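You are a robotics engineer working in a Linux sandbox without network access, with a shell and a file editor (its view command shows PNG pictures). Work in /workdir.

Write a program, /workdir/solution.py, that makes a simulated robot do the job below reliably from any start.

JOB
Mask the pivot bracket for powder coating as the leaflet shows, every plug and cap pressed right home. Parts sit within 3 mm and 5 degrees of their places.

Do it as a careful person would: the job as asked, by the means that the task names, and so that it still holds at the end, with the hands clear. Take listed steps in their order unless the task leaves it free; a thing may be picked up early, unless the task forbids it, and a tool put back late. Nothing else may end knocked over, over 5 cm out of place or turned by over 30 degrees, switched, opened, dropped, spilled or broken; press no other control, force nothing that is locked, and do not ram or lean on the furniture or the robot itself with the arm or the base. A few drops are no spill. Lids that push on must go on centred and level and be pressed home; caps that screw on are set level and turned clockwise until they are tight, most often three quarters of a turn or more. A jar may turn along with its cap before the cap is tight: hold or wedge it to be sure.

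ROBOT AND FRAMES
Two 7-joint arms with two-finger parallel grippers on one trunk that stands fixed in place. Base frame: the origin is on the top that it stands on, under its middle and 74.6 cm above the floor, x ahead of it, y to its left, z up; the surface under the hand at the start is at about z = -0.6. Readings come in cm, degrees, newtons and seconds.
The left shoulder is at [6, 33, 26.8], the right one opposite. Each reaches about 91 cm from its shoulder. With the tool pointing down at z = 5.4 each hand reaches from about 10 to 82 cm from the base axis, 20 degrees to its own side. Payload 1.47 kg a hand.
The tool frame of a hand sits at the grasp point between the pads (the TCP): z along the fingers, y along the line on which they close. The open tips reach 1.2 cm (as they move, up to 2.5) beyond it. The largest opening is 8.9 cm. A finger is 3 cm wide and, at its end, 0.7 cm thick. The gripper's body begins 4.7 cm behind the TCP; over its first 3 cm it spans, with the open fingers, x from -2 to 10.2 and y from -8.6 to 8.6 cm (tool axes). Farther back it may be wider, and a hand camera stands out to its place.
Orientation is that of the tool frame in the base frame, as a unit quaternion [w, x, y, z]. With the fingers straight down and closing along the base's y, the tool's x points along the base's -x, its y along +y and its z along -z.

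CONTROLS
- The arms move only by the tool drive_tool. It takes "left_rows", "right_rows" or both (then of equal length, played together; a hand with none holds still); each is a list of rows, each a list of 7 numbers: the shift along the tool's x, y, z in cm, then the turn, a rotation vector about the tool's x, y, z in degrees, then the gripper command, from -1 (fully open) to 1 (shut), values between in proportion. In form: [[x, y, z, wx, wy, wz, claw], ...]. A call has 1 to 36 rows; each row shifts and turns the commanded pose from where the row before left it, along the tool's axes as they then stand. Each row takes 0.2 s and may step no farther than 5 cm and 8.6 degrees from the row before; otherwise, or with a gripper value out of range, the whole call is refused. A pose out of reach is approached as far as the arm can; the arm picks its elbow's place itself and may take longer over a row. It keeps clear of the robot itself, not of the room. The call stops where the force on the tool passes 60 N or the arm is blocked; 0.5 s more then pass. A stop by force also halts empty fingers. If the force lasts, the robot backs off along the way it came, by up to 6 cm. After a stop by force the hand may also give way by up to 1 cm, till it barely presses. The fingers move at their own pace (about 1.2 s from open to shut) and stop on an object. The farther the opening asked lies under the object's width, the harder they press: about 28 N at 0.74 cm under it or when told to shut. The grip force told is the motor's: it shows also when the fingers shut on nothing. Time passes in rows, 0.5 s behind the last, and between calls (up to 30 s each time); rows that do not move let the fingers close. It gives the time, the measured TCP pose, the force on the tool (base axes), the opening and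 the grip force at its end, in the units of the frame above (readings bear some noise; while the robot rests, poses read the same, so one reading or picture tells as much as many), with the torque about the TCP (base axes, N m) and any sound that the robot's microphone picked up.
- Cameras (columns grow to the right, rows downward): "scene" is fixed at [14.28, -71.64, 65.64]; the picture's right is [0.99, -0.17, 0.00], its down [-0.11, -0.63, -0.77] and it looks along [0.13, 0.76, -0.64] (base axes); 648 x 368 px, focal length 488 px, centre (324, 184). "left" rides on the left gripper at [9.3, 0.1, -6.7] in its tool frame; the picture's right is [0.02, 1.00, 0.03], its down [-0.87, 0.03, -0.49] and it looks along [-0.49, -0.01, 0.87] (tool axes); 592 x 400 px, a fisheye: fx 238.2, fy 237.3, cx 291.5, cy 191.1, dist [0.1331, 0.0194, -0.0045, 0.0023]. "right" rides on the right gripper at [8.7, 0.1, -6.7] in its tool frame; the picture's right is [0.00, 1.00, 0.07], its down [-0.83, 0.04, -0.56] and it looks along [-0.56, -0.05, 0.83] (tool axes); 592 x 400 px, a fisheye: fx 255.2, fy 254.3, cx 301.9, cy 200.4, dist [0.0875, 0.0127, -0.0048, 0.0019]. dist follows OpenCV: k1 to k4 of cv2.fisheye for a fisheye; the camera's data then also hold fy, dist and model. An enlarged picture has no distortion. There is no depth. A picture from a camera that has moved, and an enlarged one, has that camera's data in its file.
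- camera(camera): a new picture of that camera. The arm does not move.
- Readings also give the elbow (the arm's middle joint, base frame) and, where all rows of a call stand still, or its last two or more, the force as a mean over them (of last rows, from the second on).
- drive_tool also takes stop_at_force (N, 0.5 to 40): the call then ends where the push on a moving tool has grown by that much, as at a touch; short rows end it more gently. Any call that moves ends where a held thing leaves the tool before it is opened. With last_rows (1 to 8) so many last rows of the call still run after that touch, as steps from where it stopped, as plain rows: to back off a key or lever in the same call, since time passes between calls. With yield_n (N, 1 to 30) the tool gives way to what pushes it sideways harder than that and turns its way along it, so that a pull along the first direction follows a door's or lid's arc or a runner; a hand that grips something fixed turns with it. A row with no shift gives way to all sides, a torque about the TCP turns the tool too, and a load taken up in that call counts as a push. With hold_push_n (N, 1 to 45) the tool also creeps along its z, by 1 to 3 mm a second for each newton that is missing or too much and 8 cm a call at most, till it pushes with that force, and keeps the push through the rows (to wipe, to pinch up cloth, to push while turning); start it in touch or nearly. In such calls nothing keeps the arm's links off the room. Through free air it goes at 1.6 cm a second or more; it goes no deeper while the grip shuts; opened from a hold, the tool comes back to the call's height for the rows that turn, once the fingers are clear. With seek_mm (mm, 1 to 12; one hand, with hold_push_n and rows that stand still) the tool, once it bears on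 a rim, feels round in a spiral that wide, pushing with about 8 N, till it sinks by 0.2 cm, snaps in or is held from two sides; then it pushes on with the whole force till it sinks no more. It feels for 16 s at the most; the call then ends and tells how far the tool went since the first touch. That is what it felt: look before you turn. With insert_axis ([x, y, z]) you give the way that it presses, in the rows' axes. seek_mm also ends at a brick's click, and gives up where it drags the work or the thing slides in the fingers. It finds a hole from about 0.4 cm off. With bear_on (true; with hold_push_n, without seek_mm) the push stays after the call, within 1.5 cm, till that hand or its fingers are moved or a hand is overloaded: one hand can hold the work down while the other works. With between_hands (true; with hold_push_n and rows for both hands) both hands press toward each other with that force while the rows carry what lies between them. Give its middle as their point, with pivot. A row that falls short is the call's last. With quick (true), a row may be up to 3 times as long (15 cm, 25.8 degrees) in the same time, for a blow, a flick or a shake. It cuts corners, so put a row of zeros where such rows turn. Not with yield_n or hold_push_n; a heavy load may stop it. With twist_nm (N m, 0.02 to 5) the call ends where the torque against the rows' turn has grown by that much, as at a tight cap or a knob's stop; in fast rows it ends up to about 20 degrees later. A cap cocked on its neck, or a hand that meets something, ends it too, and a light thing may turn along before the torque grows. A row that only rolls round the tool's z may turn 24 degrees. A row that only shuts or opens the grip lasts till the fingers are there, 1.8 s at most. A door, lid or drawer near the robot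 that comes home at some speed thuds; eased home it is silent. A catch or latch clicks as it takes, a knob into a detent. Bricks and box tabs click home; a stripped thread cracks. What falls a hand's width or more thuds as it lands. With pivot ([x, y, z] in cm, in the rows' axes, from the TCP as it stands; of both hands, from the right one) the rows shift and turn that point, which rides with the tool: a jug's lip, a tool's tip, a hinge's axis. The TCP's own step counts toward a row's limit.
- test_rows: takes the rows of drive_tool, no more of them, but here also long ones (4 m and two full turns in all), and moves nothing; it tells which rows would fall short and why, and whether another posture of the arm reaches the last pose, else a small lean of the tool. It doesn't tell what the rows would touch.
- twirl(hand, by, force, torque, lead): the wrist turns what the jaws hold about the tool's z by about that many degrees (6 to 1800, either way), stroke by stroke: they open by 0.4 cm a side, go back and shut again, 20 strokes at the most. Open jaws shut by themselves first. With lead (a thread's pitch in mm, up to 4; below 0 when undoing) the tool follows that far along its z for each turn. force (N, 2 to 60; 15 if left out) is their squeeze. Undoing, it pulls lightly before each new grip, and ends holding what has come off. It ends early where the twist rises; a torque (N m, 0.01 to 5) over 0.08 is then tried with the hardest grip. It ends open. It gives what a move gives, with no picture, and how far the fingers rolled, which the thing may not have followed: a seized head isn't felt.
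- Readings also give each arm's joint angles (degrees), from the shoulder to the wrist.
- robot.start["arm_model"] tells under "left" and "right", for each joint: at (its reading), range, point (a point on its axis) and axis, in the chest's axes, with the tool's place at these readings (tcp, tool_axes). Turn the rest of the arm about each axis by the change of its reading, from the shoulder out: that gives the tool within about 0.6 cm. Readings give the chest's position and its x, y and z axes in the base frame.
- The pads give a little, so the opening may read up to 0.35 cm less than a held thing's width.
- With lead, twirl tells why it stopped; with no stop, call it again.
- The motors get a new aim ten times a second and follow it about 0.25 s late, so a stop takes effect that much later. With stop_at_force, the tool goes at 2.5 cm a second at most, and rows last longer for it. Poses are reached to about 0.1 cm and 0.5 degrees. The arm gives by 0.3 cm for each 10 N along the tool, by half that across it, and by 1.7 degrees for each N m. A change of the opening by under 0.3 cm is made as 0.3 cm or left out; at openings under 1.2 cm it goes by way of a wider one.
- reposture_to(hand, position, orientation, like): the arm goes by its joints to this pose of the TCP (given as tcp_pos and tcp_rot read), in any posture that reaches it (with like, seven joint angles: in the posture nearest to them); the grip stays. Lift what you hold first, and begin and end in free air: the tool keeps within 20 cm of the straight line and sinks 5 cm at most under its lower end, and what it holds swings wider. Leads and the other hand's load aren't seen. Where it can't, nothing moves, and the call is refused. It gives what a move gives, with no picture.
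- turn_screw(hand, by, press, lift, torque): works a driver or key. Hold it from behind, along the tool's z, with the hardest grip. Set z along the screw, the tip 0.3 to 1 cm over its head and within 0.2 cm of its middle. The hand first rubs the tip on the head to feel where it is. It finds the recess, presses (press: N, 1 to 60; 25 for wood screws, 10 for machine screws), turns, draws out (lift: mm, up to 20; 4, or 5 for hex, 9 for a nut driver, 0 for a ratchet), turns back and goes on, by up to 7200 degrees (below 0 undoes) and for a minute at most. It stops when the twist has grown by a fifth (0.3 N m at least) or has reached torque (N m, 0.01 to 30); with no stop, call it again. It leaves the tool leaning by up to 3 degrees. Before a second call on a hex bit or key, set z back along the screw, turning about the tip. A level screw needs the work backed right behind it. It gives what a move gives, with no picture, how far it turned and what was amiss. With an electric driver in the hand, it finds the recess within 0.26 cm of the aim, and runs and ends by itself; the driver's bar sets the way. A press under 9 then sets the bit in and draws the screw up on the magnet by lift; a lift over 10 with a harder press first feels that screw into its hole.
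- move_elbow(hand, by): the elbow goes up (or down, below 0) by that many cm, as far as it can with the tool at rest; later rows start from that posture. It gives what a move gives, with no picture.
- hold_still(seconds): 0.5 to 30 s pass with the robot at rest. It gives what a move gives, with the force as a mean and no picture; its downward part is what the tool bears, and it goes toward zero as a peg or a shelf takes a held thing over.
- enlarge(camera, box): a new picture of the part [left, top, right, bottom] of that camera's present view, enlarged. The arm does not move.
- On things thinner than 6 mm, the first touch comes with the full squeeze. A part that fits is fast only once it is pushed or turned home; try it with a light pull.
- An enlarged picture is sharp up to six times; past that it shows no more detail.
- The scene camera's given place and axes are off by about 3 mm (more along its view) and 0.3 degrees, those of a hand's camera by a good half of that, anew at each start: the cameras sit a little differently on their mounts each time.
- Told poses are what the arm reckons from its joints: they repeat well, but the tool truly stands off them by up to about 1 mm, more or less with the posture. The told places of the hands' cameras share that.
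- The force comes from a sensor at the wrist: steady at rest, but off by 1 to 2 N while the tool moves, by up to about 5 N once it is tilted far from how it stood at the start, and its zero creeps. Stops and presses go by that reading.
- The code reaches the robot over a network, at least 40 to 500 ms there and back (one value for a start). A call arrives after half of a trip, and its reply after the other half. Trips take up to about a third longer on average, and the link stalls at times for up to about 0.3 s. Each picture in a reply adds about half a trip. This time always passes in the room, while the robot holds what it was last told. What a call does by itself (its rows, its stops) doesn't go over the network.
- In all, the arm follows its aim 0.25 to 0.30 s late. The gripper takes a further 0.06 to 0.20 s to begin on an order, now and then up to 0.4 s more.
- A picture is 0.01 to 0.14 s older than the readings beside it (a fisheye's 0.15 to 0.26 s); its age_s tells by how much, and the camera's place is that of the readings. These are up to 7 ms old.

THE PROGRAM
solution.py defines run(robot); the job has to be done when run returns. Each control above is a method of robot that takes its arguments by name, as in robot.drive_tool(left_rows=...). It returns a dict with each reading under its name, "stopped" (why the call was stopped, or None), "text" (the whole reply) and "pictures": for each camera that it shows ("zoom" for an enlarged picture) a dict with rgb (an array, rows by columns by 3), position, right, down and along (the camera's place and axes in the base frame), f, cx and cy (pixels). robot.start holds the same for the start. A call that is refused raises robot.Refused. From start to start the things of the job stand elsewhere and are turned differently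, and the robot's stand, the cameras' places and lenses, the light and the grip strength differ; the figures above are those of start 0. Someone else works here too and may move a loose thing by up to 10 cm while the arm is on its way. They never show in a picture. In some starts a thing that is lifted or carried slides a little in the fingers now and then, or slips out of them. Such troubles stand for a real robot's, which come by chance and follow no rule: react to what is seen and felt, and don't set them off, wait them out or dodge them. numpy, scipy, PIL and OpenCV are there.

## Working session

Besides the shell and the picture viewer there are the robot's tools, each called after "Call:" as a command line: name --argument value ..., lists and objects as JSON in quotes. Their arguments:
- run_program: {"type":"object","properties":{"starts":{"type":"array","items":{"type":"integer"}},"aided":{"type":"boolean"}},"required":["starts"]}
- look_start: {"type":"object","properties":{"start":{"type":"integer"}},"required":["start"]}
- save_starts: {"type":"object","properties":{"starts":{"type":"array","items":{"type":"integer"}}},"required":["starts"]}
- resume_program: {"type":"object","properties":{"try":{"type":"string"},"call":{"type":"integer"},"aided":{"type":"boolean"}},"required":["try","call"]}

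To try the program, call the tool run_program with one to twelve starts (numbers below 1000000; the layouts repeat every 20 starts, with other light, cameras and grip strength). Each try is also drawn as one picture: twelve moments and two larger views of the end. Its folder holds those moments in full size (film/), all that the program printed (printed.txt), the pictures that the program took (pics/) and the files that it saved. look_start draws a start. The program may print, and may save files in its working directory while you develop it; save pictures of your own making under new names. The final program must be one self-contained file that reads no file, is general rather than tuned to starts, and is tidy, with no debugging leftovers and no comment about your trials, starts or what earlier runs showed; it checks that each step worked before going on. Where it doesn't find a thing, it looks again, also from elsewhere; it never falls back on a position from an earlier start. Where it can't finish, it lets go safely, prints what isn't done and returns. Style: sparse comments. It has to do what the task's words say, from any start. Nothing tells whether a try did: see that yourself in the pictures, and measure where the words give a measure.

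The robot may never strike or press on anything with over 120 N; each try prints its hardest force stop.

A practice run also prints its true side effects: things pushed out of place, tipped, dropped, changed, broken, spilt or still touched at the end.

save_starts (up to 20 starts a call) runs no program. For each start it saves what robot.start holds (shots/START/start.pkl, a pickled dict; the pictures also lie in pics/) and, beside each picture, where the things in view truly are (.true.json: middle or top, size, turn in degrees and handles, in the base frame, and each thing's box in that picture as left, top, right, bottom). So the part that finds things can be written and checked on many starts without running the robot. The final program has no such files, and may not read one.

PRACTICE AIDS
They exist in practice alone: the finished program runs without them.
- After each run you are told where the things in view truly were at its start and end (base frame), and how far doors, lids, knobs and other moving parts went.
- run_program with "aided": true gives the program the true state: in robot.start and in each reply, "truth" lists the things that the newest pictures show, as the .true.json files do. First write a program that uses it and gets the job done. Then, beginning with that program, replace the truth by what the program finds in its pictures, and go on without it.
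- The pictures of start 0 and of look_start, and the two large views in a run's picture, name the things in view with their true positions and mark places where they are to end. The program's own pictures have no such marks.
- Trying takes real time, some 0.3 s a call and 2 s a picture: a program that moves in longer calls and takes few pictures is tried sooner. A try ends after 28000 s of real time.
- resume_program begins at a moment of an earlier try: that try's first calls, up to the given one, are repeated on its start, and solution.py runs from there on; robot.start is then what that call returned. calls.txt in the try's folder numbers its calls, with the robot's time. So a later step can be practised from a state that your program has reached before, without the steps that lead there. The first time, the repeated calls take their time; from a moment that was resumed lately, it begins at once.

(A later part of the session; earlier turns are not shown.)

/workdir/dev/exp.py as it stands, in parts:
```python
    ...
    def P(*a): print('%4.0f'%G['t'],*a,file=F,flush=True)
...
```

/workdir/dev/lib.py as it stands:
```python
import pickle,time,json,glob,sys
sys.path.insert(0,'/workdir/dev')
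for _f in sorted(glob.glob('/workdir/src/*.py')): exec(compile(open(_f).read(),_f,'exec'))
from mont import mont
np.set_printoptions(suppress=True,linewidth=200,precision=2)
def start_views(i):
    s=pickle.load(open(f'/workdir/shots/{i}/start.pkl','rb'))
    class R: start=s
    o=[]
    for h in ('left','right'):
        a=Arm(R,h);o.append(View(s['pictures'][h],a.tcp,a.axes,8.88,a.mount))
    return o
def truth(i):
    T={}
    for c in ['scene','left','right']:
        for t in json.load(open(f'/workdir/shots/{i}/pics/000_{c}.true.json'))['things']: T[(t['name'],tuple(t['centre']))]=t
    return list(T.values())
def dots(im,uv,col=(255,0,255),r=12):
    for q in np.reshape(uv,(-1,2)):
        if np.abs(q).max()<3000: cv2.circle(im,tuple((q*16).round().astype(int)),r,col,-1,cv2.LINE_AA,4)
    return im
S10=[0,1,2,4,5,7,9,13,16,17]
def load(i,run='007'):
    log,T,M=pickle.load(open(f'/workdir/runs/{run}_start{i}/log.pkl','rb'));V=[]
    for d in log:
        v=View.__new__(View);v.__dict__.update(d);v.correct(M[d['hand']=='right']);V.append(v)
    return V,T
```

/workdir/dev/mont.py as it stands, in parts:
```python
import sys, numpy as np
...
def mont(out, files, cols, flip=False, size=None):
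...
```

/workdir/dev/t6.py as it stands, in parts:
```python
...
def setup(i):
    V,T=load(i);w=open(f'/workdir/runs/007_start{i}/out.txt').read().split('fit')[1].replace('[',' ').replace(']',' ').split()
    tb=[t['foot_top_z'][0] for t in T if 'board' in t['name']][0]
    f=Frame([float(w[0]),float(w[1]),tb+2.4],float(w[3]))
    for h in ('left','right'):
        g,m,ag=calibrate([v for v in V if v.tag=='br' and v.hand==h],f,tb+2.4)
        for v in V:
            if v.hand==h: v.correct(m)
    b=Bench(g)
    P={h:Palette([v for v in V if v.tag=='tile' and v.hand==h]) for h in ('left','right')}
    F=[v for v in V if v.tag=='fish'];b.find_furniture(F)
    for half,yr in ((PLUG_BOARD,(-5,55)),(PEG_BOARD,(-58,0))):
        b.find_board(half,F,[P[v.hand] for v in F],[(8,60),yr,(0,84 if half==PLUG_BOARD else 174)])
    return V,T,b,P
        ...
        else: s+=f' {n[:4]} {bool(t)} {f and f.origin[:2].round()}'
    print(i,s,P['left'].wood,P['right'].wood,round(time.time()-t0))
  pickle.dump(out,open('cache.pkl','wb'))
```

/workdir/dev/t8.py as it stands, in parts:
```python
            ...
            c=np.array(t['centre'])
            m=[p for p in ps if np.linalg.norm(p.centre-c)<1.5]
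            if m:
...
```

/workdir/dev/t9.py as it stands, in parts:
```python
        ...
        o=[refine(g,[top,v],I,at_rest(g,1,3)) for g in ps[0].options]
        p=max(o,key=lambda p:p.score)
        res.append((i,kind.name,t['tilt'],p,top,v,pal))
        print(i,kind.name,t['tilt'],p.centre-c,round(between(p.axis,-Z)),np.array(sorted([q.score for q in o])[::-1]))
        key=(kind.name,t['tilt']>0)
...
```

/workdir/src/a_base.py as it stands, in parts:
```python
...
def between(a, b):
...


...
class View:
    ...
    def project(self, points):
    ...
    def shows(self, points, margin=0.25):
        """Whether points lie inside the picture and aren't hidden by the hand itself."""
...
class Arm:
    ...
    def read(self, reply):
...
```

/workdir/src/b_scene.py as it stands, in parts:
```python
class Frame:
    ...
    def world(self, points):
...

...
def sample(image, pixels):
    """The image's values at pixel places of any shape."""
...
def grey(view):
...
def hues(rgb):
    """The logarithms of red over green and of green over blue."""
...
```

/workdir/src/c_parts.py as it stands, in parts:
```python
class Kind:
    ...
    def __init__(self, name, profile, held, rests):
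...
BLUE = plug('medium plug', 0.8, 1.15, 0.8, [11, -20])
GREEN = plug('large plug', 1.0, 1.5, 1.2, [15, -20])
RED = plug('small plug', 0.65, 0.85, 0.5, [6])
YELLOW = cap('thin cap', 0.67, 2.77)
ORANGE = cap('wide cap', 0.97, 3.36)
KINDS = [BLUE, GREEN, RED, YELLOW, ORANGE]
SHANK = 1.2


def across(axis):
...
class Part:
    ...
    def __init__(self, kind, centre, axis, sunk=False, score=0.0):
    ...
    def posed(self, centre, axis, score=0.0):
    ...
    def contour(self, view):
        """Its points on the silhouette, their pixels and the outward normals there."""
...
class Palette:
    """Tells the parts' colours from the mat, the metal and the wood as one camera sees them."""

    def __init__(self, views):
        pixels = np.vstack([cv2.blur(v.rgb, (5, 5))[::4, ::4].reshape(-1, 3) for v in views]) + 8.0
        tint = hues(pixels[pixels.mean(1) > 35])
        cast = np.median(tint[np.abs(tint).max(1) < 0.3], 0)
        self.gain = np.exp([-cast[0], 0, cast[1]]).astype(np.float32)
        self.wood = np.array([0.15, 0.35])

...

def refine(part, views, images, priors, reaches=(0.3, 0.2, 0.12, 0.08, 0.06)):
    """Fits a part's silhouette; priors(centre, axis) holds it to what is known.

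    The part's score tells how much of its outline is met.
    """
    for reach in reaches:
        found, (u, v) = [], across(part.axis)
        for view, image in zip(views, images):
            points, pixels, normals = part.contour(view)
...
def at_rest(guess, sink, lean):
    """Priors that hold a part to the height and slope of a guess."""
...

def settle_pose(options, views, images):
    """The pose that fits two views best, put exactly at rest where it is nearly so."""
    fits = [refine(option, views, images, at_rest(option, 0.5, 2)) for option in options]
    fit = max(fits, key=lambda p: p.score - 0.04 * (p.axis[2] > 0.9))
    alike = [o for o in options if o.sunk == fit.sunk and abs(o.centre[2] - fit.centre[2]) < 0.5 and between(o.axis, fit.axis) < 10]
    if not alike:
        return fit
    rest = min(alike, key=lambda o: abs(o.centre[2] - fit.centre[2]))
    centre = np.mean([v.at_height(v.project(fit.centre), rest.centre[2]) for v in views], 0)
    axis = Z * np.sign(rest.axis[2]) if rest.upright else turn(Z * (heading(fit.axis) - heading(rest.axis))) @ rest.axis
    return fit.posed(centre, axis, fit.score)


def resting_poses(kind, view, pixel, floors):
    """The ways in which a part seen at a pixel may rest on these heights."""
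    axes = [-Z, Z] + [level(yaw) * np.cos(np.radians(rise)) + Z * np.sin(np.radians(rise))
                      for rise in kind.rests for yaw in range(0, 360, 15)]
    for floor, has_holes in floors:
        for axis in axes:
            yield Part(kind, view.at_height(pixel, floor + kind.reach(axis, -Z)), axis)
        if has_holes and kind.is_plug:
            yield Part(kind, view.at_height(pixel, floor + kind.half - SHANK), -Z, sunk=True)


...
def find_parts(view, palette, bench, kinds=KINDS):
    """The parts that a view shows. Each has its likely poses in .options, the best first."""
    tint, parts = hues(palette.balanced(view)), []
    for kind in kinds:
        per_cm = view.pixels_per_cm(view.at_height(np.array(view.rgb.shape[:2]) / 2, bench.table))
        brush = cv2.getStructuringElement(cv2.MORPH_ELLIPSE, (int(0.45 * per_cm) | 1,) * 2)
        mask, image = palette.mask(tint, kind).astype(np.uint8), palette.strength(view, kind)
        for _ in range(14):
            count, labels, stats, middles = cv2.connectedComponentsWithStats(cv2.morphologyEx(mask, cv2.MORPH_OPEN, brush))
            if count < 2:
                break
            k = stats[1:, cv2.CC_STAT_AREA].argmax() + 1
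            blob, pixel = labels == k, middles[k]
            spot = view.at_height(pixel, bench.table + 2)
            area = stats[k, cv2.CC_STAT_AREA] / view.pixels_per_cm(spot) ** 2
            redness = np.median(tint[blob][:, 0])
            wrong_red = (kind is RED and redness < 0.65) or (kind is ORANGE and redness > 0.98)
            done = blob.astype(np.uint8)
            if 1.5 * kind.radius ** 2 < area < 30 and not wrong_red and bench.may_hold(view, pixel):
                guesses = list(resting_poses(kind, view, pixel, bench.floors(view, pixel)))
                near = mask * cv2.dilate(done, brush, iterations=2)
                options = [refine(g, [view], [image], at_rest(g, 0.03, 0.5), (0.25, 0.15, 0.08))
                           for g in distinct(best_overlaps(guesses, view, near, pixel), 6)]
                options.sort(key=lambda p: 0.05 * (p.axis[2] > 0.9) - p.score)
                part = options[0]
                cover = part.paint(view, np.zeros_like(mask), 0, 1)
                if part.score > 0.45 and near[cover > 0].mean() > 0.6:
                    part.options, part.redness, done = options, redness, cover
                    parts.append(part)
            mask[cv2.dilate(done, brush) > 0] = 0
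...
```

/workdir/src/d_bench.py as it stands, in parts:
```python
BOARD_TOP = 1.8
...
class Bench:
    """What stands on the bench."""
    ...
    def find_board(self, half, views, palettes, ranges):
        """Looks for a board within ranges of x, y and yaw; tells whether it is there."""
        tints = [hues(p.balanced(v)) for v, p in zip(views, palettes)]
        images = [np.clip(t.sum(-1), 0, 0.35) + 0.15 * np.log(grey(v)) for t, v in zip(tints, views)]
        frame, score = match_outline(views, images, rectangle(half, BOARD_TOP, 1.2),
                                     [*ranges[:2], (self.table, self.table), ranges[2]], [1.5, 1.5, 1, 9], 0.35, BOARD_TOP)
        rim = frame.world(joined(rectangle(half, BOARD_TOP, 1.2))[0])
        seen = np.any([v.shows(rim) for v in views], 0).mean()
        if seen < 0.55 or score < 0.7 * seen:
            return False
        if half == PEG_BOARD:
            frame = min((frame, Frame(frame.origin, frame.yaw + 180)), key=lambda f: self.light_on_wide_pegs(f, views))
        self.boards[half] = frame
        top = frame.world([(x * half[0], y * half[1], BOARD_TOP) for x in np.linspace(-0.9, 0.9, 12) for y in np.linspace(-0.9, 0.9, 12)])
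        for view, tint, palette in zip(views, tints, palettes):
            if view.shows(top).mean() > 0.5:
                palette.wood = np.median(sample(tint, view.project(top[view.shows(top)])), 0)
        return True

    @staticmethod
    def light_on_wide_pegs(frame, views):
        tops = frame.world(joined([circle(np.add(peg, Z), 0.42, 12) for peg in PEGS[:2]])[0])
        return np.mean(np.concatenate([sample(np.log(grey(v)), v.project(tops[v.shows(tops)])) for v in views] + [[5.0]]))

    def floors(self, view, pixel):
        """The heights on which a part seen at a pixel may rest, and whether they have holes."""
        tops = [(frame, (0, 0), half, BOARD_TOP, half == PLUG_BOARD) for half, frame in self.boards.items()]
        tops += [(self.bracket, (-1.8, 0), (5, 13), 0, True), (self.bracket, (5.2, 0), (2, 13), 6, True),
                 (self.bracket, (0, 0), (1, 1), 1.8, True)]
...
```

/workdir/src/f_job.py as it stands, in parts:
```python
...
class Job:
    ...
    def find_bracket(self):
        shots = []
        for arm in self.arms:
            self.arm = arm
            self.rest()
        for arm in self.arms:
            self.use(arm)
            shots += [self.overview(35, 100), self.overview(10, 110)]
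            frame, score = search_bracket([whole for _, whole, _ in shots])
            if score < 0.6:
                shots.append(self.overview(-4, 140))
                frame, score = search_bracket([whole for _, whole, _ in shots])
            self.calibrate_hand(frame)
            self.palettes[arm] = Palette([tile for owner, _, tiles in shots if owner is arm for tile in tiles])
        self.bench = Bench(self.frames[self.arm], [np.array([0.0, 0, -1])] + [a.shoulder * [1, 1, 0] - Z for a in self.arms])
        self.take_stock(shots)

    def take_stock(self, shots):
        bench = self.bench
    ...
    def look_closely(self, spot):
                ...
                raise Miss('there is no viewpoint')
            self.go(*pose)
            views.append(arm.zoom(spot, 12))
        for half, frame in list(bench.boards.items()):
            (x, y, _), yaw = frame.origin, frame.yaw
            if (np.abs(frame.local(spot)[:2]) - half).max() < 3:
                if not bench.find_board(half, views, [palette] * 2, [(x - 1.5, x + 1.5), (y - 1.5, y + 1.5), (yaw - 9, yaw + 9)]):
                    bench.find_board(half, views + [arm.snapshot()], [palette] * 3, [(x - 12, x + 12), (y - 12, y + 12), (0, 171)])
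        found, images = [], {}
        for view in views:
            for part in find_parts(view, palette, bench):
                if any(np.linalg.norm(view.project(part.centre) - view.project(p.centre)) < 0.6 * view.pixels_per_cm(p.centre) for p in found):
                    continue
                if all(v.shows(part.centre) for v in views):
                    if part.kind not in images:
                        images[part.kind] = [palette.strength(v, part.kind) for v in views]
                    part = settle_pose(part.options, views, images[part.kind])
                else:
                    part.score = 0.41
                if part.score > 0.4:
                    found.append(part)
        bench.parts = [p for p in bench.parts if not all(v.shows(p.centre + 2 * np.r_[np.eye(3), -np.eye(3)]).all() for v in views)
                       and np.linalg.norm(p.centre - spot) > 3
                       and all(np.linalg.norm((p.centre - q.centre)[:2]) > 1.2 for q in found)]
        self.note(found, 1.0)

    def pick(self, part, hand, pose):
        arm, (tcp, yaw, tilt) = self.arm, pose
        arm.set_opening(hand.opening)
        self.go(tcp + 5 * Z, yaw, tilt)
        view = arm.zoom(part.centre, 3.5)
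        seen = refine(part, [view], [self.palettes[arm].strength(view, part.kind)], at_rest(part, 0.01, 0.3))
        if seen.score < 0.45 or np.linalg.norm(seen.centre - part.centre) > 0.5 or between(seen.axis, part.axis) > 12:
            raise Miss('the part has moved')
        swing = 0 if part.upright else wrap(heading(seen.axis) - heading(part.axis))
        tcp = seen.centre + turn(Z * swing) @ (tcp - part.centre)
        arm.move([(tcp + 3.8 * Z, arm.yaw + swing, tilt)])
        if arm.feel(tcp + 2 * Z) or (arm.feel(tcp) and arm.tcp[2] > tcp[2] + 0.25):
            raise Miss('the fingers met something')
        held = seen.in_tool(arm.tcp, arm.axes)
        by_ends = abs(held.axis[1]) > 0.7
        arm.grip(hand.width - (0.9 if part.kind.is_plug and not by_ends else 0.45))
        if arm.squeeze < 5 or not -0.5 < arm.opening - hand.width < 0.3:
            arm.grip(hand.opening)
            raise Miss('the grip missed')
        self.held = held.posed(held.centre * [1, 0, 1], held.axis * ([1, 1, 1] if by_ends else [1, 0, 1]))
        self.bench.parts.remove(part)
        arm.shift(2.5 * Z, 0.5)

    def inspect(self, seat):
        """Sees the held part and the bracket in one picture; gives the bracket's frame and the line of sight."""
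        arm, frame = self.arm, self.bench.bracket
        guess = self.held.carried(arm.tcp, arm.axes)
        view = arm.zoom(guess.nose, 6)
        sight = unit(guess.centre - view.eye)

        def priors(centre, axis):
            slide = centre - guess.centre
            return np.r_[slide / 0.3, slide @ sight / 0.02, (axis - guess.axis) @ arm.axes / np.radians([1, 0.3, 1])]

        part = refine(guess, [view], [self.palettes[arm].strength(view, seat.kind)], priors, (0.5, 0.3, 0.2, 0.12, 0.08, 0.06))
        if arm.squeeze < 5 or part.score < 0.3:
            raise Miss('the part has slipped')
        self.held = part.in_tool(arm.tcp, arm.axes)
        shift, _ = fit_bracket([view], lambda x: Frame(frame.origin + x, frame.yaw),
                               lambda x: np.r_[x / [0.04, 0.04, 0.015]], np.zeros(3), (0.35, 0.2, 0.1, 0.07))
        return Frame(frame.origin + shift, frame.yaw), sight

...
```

View /workdir/dev/a.png

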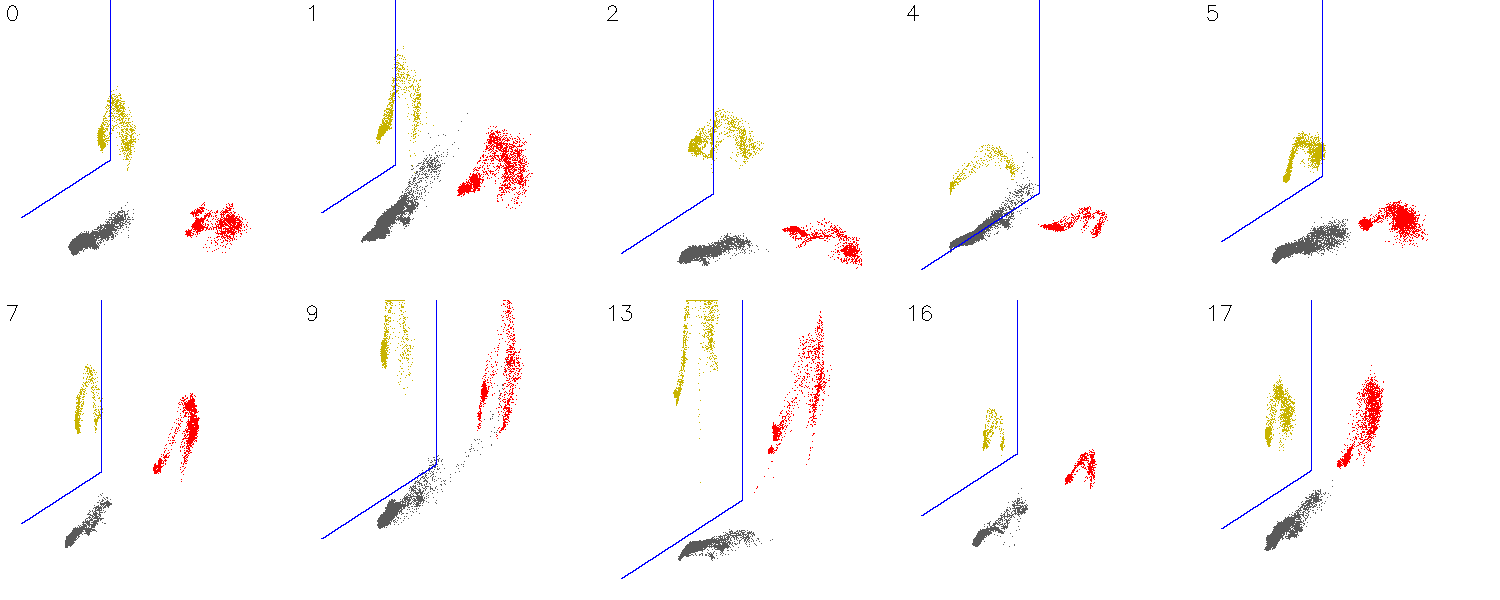

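```bash
cd /workdir && python3 - <<'E'
p='src/c_parts.py';s=open(p).read()
a=s.index("        self.wood = np.array");b=s.index("def refine(")
s=s[:a]+'''        self.bench, self.last_wood = bench, np.array([0.12, 0.35])

    def balanced(self, view, blur=1.0):
        return (cv2.GaussianBlur(view.rgb.astype(np.float32), (0, 0), blur) + 8) * self.gain

    def wood(self, view):
        """The boards' hues, which shift with each picture's exposure."""
        tops = self.bench.board_tops()
        tops = tops[view.shows(tops)]
        tint = hues(sample(self.balanced(view), view.project(tops)))
        tint = tint[(tint.sum(1) > 0.15) & (tint[:, 0] < 0.4) & (tint[:, 1] < 0.65)]
        if len(tint) > 15:
            self.last_wood = np.median(tint, 0)
        return self.last_wood

    @staticmethod
    def mask(tint, wood, kind):
        red, yellow = np.moveaxis(tint, -1, 0)
        if kind is BLUE:
            return (red < -0.2) & (yellow < -0.22)
        if kind is GREEN:
            return (red < -0.35) & (yellow > 0.15)
        if kind is YELLOW:
            return (yellow - wood[1] - 0.9 * np.maximum(red - wood[0], 0) > 0.23) & (red < 0.55) & (red > -0.15)
        return red > (0.55 if kind is RED else 0.41)

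    def strength(self, view, kind):
        """An image that is high on this kind and about zero or less on everything round it."""
        r, g, b = np.moveaxis(self.balanced(view, 0.8), -1, 0)
        if kind in (BLUE, GREEN):
            return np.maximum((b if kind is BLUE else g) - r, -5)
        ratios = np.exp(self.wood(view))
        return np.maximum(g - b * ratios[1] if kind is YELLOW else r - g * ratios[0], -5)


'''+s[b:]
s=s.replace("    def __init__(self, views):\n        pixels","    def __init__(self, views, bench):\n        pixels")
s=s.replace("tint, parts = hues(palette.balanced(view)), []","tint, wood, parts = hues(palette.balanced(view)), palette.wood(view), []").replace("palette.mask(tint, kind)","palette.mask(tint, wood, kind)")
open(p,'w').write(s)
p='src/d_bench.py';s=open(p).read()
a=s.index("        top = frame.world([(x * half[0]");b=s.index("        return True\n")
s=s[:a]+s[b:]
s=s.replace('''    @staticmethod
    def light_on''','''    def board_tops(self):
        return np.array([frame.world((x, y, BOARD_TOP)) for (a, b), frame in self.boards.items()
                         for x in np.arange(0.7 - a, a - 0.5) for y in np.arange(0.7 - b, b - 0.5)]).reshape(-1, 3)

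    @staticmethod
    def light_on''')
s=s.replace('''        tints = [hues(p.balanced(v)) for v, p in zip(views, palettes)]
        images = [np.clip(t.sum(-1), 0, 0.35) + 0.15 * np.log(grey(v)) for t, v in zip(tints, views)]''','''        images = [np.clip(hues(p.balanced(v)).sum(-1), 0, 0.35) + 0.15 * np.log(grey(v)) for v, p in zip(views, palettes)]''')
open(p,'w').write(s)
p='src/f_job.py';s=open(p).read()
s=s.replace('''            self.palettes[arm] = Palette([tile for owner, _, tiles in shots if owner is arm for tile in tiles])
''','').replace('''        self.take_stock(shots)

    def take_stock''','''        for arm in self.arms:
            self.palettes[arm] = Palette([tile for owner, _, tiles in shots if owner is arm for tile in tiles], self.bench)
        self.take_stock(shots)

    def take_stock''')
open(p,'w').write(s)
p='dev/t6.py';s=open(p).read()
s=s.replace("b=Bench(g)","b=Bench(g,[np.array([0.,0,-1]),np.array([6.,33,-1]),np.array([6.,-33,-1])])").replace("v.hand==h]) for h","v.hand==h],b) for h").replace("P['left'].wood,P['right'].wood,","")
open(p,'w').write(s)
E
cd dev; python3 t6.py >/dev/null; sed -i 's/np.linalg.norm(p.centre-c)<1.5/np.linalg.norm((p.centre-c)[:2])<1.2/; s/bad=p.kind is not NAME\[t\[.name.\]\] or e>0.3 or abs(tl-t\[.tilt.\])>10/bad=p.kind is not NAME[t["name"]] or p.score<0.6/; s/else f. {p.score:.2f}./else "."/' t8.py;  (python3 t8.py tile 0 1 2 4 5 > o1.txt &  python3 t8.py tile 7 9 13 16 17 > o2.txt; wait); cat o1.txt o2.txt | grep -v 's \.*$'
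python3 - <<'E'
s=open('t9.py').read()
s=s.replace("        p=max(o,key=lambda p:p.score)\n","        p=settle_pose(ps[0].options,[V[n-2],v],[pal.strength(V[n-2],kind),I[1]]);s0=p.score;p=refine(p,[v],I[1:],at_rest(p,0.01,0.3))\n").replace("np.array(sorted([q.score for q in o])[::-1]))","'%.2f %.2f'%(s0,p.score),'flip %.2f'%refine(p.posed(p.centre,-p.axis),[v],I[1:],at_rest(p.posed(p.centre,-p.axis),0.01,0.3)).score,'BAD' if np.linalg.norm(p.centre-c)>0.2 or p.score<0.7 or s0<0.6 else '')")
open('t9.py','w').write(s)
E
python3 t9.py > o1.txt; grep -c . o1.txt; grep -E 'BAD|none' o1.txt;  grep ' 90 ' o1.txt | awk '{print $(NF-3),$(NF-2),$NF}' | tr '\n' ';'
```

```text
2 7 0s . FALSE wide cap [36.47 21.11  2.45] 0.77
4 4 0s ... MISS wide masking cap [ 27.9 -37.5   3.3] MISS wide masking cap [ 22.6 -37.4   3.3]
5 8 1s ..... [smal as small plug e[ 0.83 -0.46  0.89] tilt 0/96 s0.46].
7 4 0s  [thin as thin cap e[-0.66 -0.57 -1.02] tilt 0/90 s0.52]
13 15 0s  [wide as small plug e[-0.24  0.45  0.1 ] tilt 180/0 s0.57]
93
0 small plug 0 [-0.12  0.18 -0.01] 0 0.87 0.94 flip 0.18 BAD
2 thin cap 90 [0.14 0.18 0.03] 90 0.75 0.63 flip 0.46 BAD
2 wide cap 0 [ 0.19  0.23 -0.03] 180 0.24 0.44 flip 0.96 BAD
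4 small plug 0 [ 0.04 -0.28  1.29] 180 0.28 0.24 flip 0.19 BAD
4 thin cap 90 [-0.02  0.04  0.13] 90 0.69 0.70 flip 0.52 BAD
4 thin cap 0 [ 0.36 -0.13  0.07] 180 0.46 0.40 flip 0.95 BAD
4 thin cap 0 [ 0.16 -0.12  0.07] 180 0.44 0.40 flip 0.85 BAD
4 none wide masking cap [ 27.9 -37.5   3.3]
7 medium plug 0 [ 0.07 -0.04  0.02] 3 0.64 0.68 flip 0.36 BAD
9 small plug 96 [-0.12  0.09  0.02] 96 0.40 0.82 flip 0.39 BAD
9 thin cap 90 [-0.03 -0.    0.03] 90 0.38 0.78 flip 0.53 BAD
13 medium plug 0 [ 0.06 -0.07  0.16] 3 0.58 0.62 flip 0.41 BAD
13 thin cap 90 [0.02 0.08 0.13] 90 0.39 0.84 flip 0.48 BAD
16 medium plug 0 [0.08 0.06 0.19] 2 0.34 0.88 flip 0.35 BAD
16 thin cap 0 [ 0.23  0.37 -0.01] 180 0.43 0.38 flip 0.74 BAD
16 wide cap 0 [ 0.1   0.05 -0.6 ] 177 0.44 0.61 flip 0.56 BAD
17 medium plug 101 [ 0.08 -0.1   0.07] 101 0.40 0.65 flip 0.53 BAD
17 small plug 96 [-0.08 -0.01 -0.  ] 96 0.33 0.96 flip 0.34 BAD
17 thin cap 0 [-0.19  0.05  0.06] 0 0.24 0.95 flip 0.41 BAD
0.74 0.74 0.53;0.91 0.89 0.50;0.78 0.76 0.54;0.87 0.83 0.45;0.63 flip BAD;0.61 0.79 0.63;0.76 0.79 0.40;0.88 0.94 0.55;0.70 flip BAD;0.67 0.88 0.45;0.85 0.82 0.43;0.76 0.82 0.46;0.78 flip BAD;0.89 0.88 0.51;0.84 flip BAD;0.70 0.84 0.50;0.83 0.75 0.40;0.71 0.87 0.53;
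```

```bash
cd /workdir/dev && cat > t14.py <<'E'
from lib import *
D=pickle.load(open('cache.pkl','rb'));ims=[]
for i,name,k,j in ((4,'wide',ORANGE,0),(4,'small',RED,0),(16,'wide',ORANGE,0),(2,'wide',ORANGE,0)):
    V,T,b,P=D[i];v=[v for v in V if v.tag=='wide' and v.t['name'].startswith(name) and v.t['tilt']==0][j];pal=P[v.hand]
    m=pal.mask(hues(pal.balanced(v)),pal.wood(v),k).astype(np.uint8);im=v.rgb.copy();im[(cv2.dilate(m,np.ones((3,3),np.uint8))-m)>0]=(0,0,255)
    for p in find_parts(v,pal,b,[k]):
        dots(im,p.contour(v)[1],(0,255,0))
        if np.linalg.norm(p.centre[:2]-v.t['centre'][:2])<1.5: print(i,[(round(o.centre[2]-v.t['centre'][2],1).item(),round(between(o.axis,-Z)),round(float(o.score),2)) for o in p.options])
    ims.append(im[146:446,146:446])
mont('a.png',ims,4,size=400)
E
python3 t14.py
```

```text
4 [(0.1, 0, 0.94), (1.3, 0, 0.49), (1.3, 180, 0.35)]
16 [(-0.0, 0, 0.96), (-1.8, 180, 0.9), (-1.8, 0, 0.62), (-0.0, 180, 0.45)]
2 [(-0.0, 1, 0.96), (-0.0, 180, 0.57)]
```

View /workdir/dev/a.png

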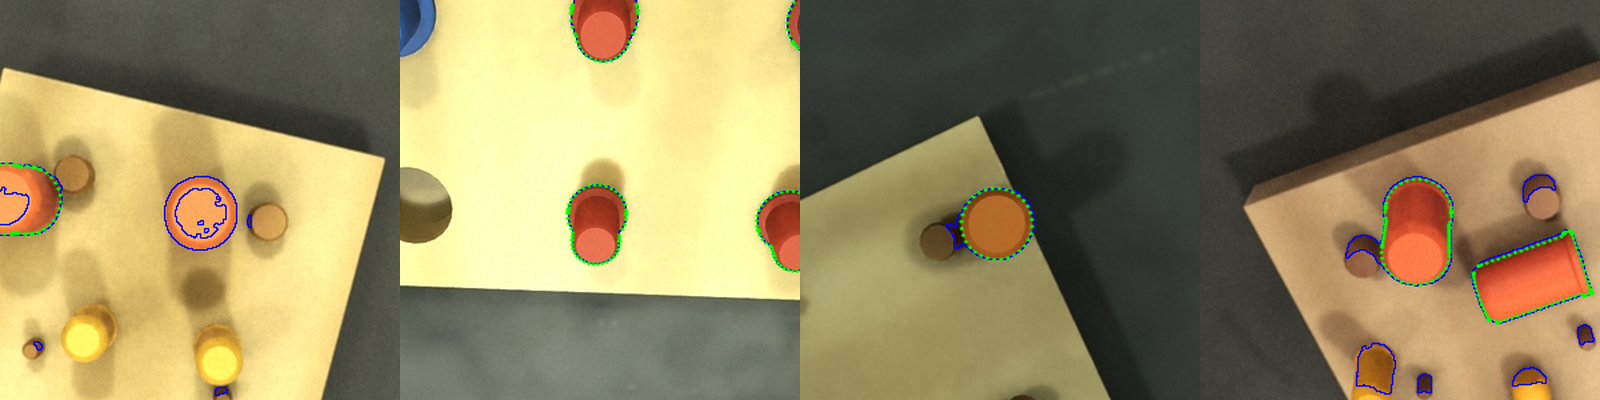

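```bash
cd /workdir && python3 - <<'E'
p='src/c_parts.py';s=open(p).read()
a=s.index("def settle_pose");b=s.index("def resting_poses")
s=s[:a]+'''def settle_pose(options, views, images):
    """Of the poses that fit a first view, the one that a second view bears out best."""
    fits = []
    for option in options:
        again = refine(option, views[1:], images[1:], at_rest(option, 0.01, 0.2), WIDE_SEARCH)
        apart = np.linalg.norm(again.centre - option.centre) + between(again.axis, option.axis) / 50
        score = (option.score + again.score) / 2 - 0.5 * max(apart - 0.2, 0) - 0.04 * (option.axis[2] > 0.9)
        fits.append(option.posed((option.centre + again.centre) / 2, option.axis + again.axis, score))
    if max(fit.score for fit in fits) < 0.65:
        fits += [refine(option, views, images, at_rest(option, 1, 10), WIDE_SEARCH[:3] + WIDE_SEARCH) for option in options]
    return max(fits, key=lambda fit: fit.score)


'''+s[b:]
s=s.replace("SHANK = 1.2\n","SHANK = 1.2\nWIDE_SEARCH = (0.5, 0.4, 0.25, 0.15, 0.1, 0.06)\n")
s=s.replace("return red > (0.55 if kind is RED else 0.41)","return ndimage.binary_fill_holes(red > (0.5 if kind is RED else min(wood[0] + 0.26, 0.41)))")
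s=s.replace("at_rest(g, 0.03, 0.5), (0.25, 0.15, 0.08))","at_rest(g, 0.01, 0.2), (0.25, 0.15, 0.08))")
open(p,'w').write(s)
p='src/f_job.py';s=open(p).read()
s=s.replace('''        found, images = [], {}
        for view in views:
            for part''','''        found = []
        for view, other in (views, views[::-1]):
            for part''').replace('''                if all(v.shows(part.centre) for v in views):
                    if part.kind not in images:
                        images[part.kind] = [palette.strength(v, part.kind) for v in views]
                    part = settle_pose(part.options, views, images[part.kind])
''','''                if other.shows(part.centre):
                    part = settle_pose(part.options, [view, other], [palette.strength(v, part.kind) for v in (view, other)])
''').replace("(0.5, 0.3, 0.2, 0.12, 0.08, 0.06)","WIDE_SEARCH").replace("at_rest(part, 0.01, 0.3))","at_rest(part, 0.005, 0.1), WIDE_SEARCH)")
open(p,'w').write(s)
E
cd dev; sed -i 's/at_rest(p,0.01,0.3))/at_rest(p,0.005,0.1),WIDE_SEARCH)/' t9.py; (python3 t9.py > o1.txt & python3 t8.py tile 4 0 2 > o2.txt; wait);  grep -E 'BAD|none' o1.txt; grep -v 's \.*$' o2.txt; cd ..; cat src/*.py dev/exp.py > solution.py
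```

```text
0 small plug 0 [-0.12  0.17  0.01] 0 0.90 0.92 flip 0.19 BAD
2 thin cap 90 [-0.1   0.04 -0.27] 90 0.75 0.92 flip 0.43 BAD
4 small plug 0 [0.21 0.02 0.09] 0 0.88 0.94 flip 0.30 BAD
4 thin cap 90 [-0.02  0.04  0.14] 90 0.71 0.69 flip 0.52 BAD
4 thin cap 0 [ 0.12 -0.2   0.07] 0 0.90 0.94 flip 0.40 BAD
16 thin cap 0 [ 0.16  0.12 -0.  ] 0 0.84 0.72 flip 0.37 BAD
17 medium plug 101 [ 0.08 -0.1   0.07] 101 0.81 0.65 flip 0.55 BAD
17 thin cap 0 [-0.19  0.06  0.07] 0 0.93 0.93 flip 0.41 BAD
2 7 0s . FALSE wide cap [36.47 21.11  2.45] 0.77
```

Call:
run_program --starts '[4]' --aided true

```text
start 4: the program ran to its end; ended at 1491 s after 1391 calls; force stops 0; side effects: pm orange1 was dropped, not set down; picture: runs/014_start4/film.png
truly, at the start (base frame, cm): medium masking plug middle [26.9, 12.2, 2.1], turned 5.0 degrees; medium masking plug middle [27.3, 6.7, 2.1], turned 157.0 degrees; large masking plug middle [35.9, 30.5, 1.5], turned -144.0 degrees; small masking plug middle [21.0, 17.2, 2.1], turned -145.0 degrees; small masking plug middle [21.4, 11.8, 2.1], turned 66.0 degrees; small masking plug middle [21.8, 6.3, 2.1], turned 80.0 degrees; small masking plug middle [15.5, 16.8, 2.1], turned -60.0 degrees; small masking plug middle [15.9, 11.4, 2.1], turned -175.0 degrees; thin masking cap middle [28.6, -41.7, 3.0], turned -31.0 degrees; thin masking cap middle [42.6, -42.6, 0.5], turned -147.0 degrees; thin masking cap middle [24.8, -41.2, 3.0], turned -176.0 degrees; thin masking cap middle [20.7, -48.2, 3.0], turned -46.0 degrees; wide masking cap middle [27.9, -37.5, 3.3], turned -39.0 degrees; wide masking cap middle [22.6, -37.4, 3.3], turned 9.0 degrees; leaflet middle [60.9, -21.6, 13.1], turned -94.0 degrees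; plug board middle [21.4, 11.8, 0.8], turned -86.0 degrees
truly, at the end (base frame, cm): medium masking plug middle [37.6, -20.5, 6.1], turned -88.0 degrees; medium masking plug middle [36.9, -1.3, 6.1], turned 92.0 degrees; large masking plug middle [36.1, -11.0, 4.5], turned 110.0 degrees; small masking plug middle [31.2, -1.2, 2.7], turned -145.0 degrees; small masking plug middle [31.9, -21.1, 2.7], turned 51.0 degrees; small masking plug middle [31.2, -11.2, 2.7], turned 80.0 degrees; small masking plug middle [41.5, -15.2, 8.7], turned -120.0 degrees; small masking plug middle [41.2, -6.3, 8.7], turned -174.0 degrees; thin masking cap middle [35.9, -6.0, 3.6], turned 60.0 degrees; thin masking cap middle [31.5, -16.1, 3.6], turned -173.0 degrees; thin masking cap middle [42.2, -50.0, 1.2], turned 20.0 degrees; thin masking cap middle [36.3, -16.0, 3.6], turned 59.0 degrees; wide masking cap middle [40.9, -0.3, 9.9], turned 5.0 degrees; wide masking cap middle [50.1, -20.3, 1.4], turned 162.0 degrees; peg board middle [25.9, -42.5, 1.3], turned -101.0 degrees; leaflet middle [60.9, -21.6, 13.1], turned -94.0 degrees
Not done: a stud has no thin cap pressed home.
Not done: a pin has no wide cap pressed home.
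```

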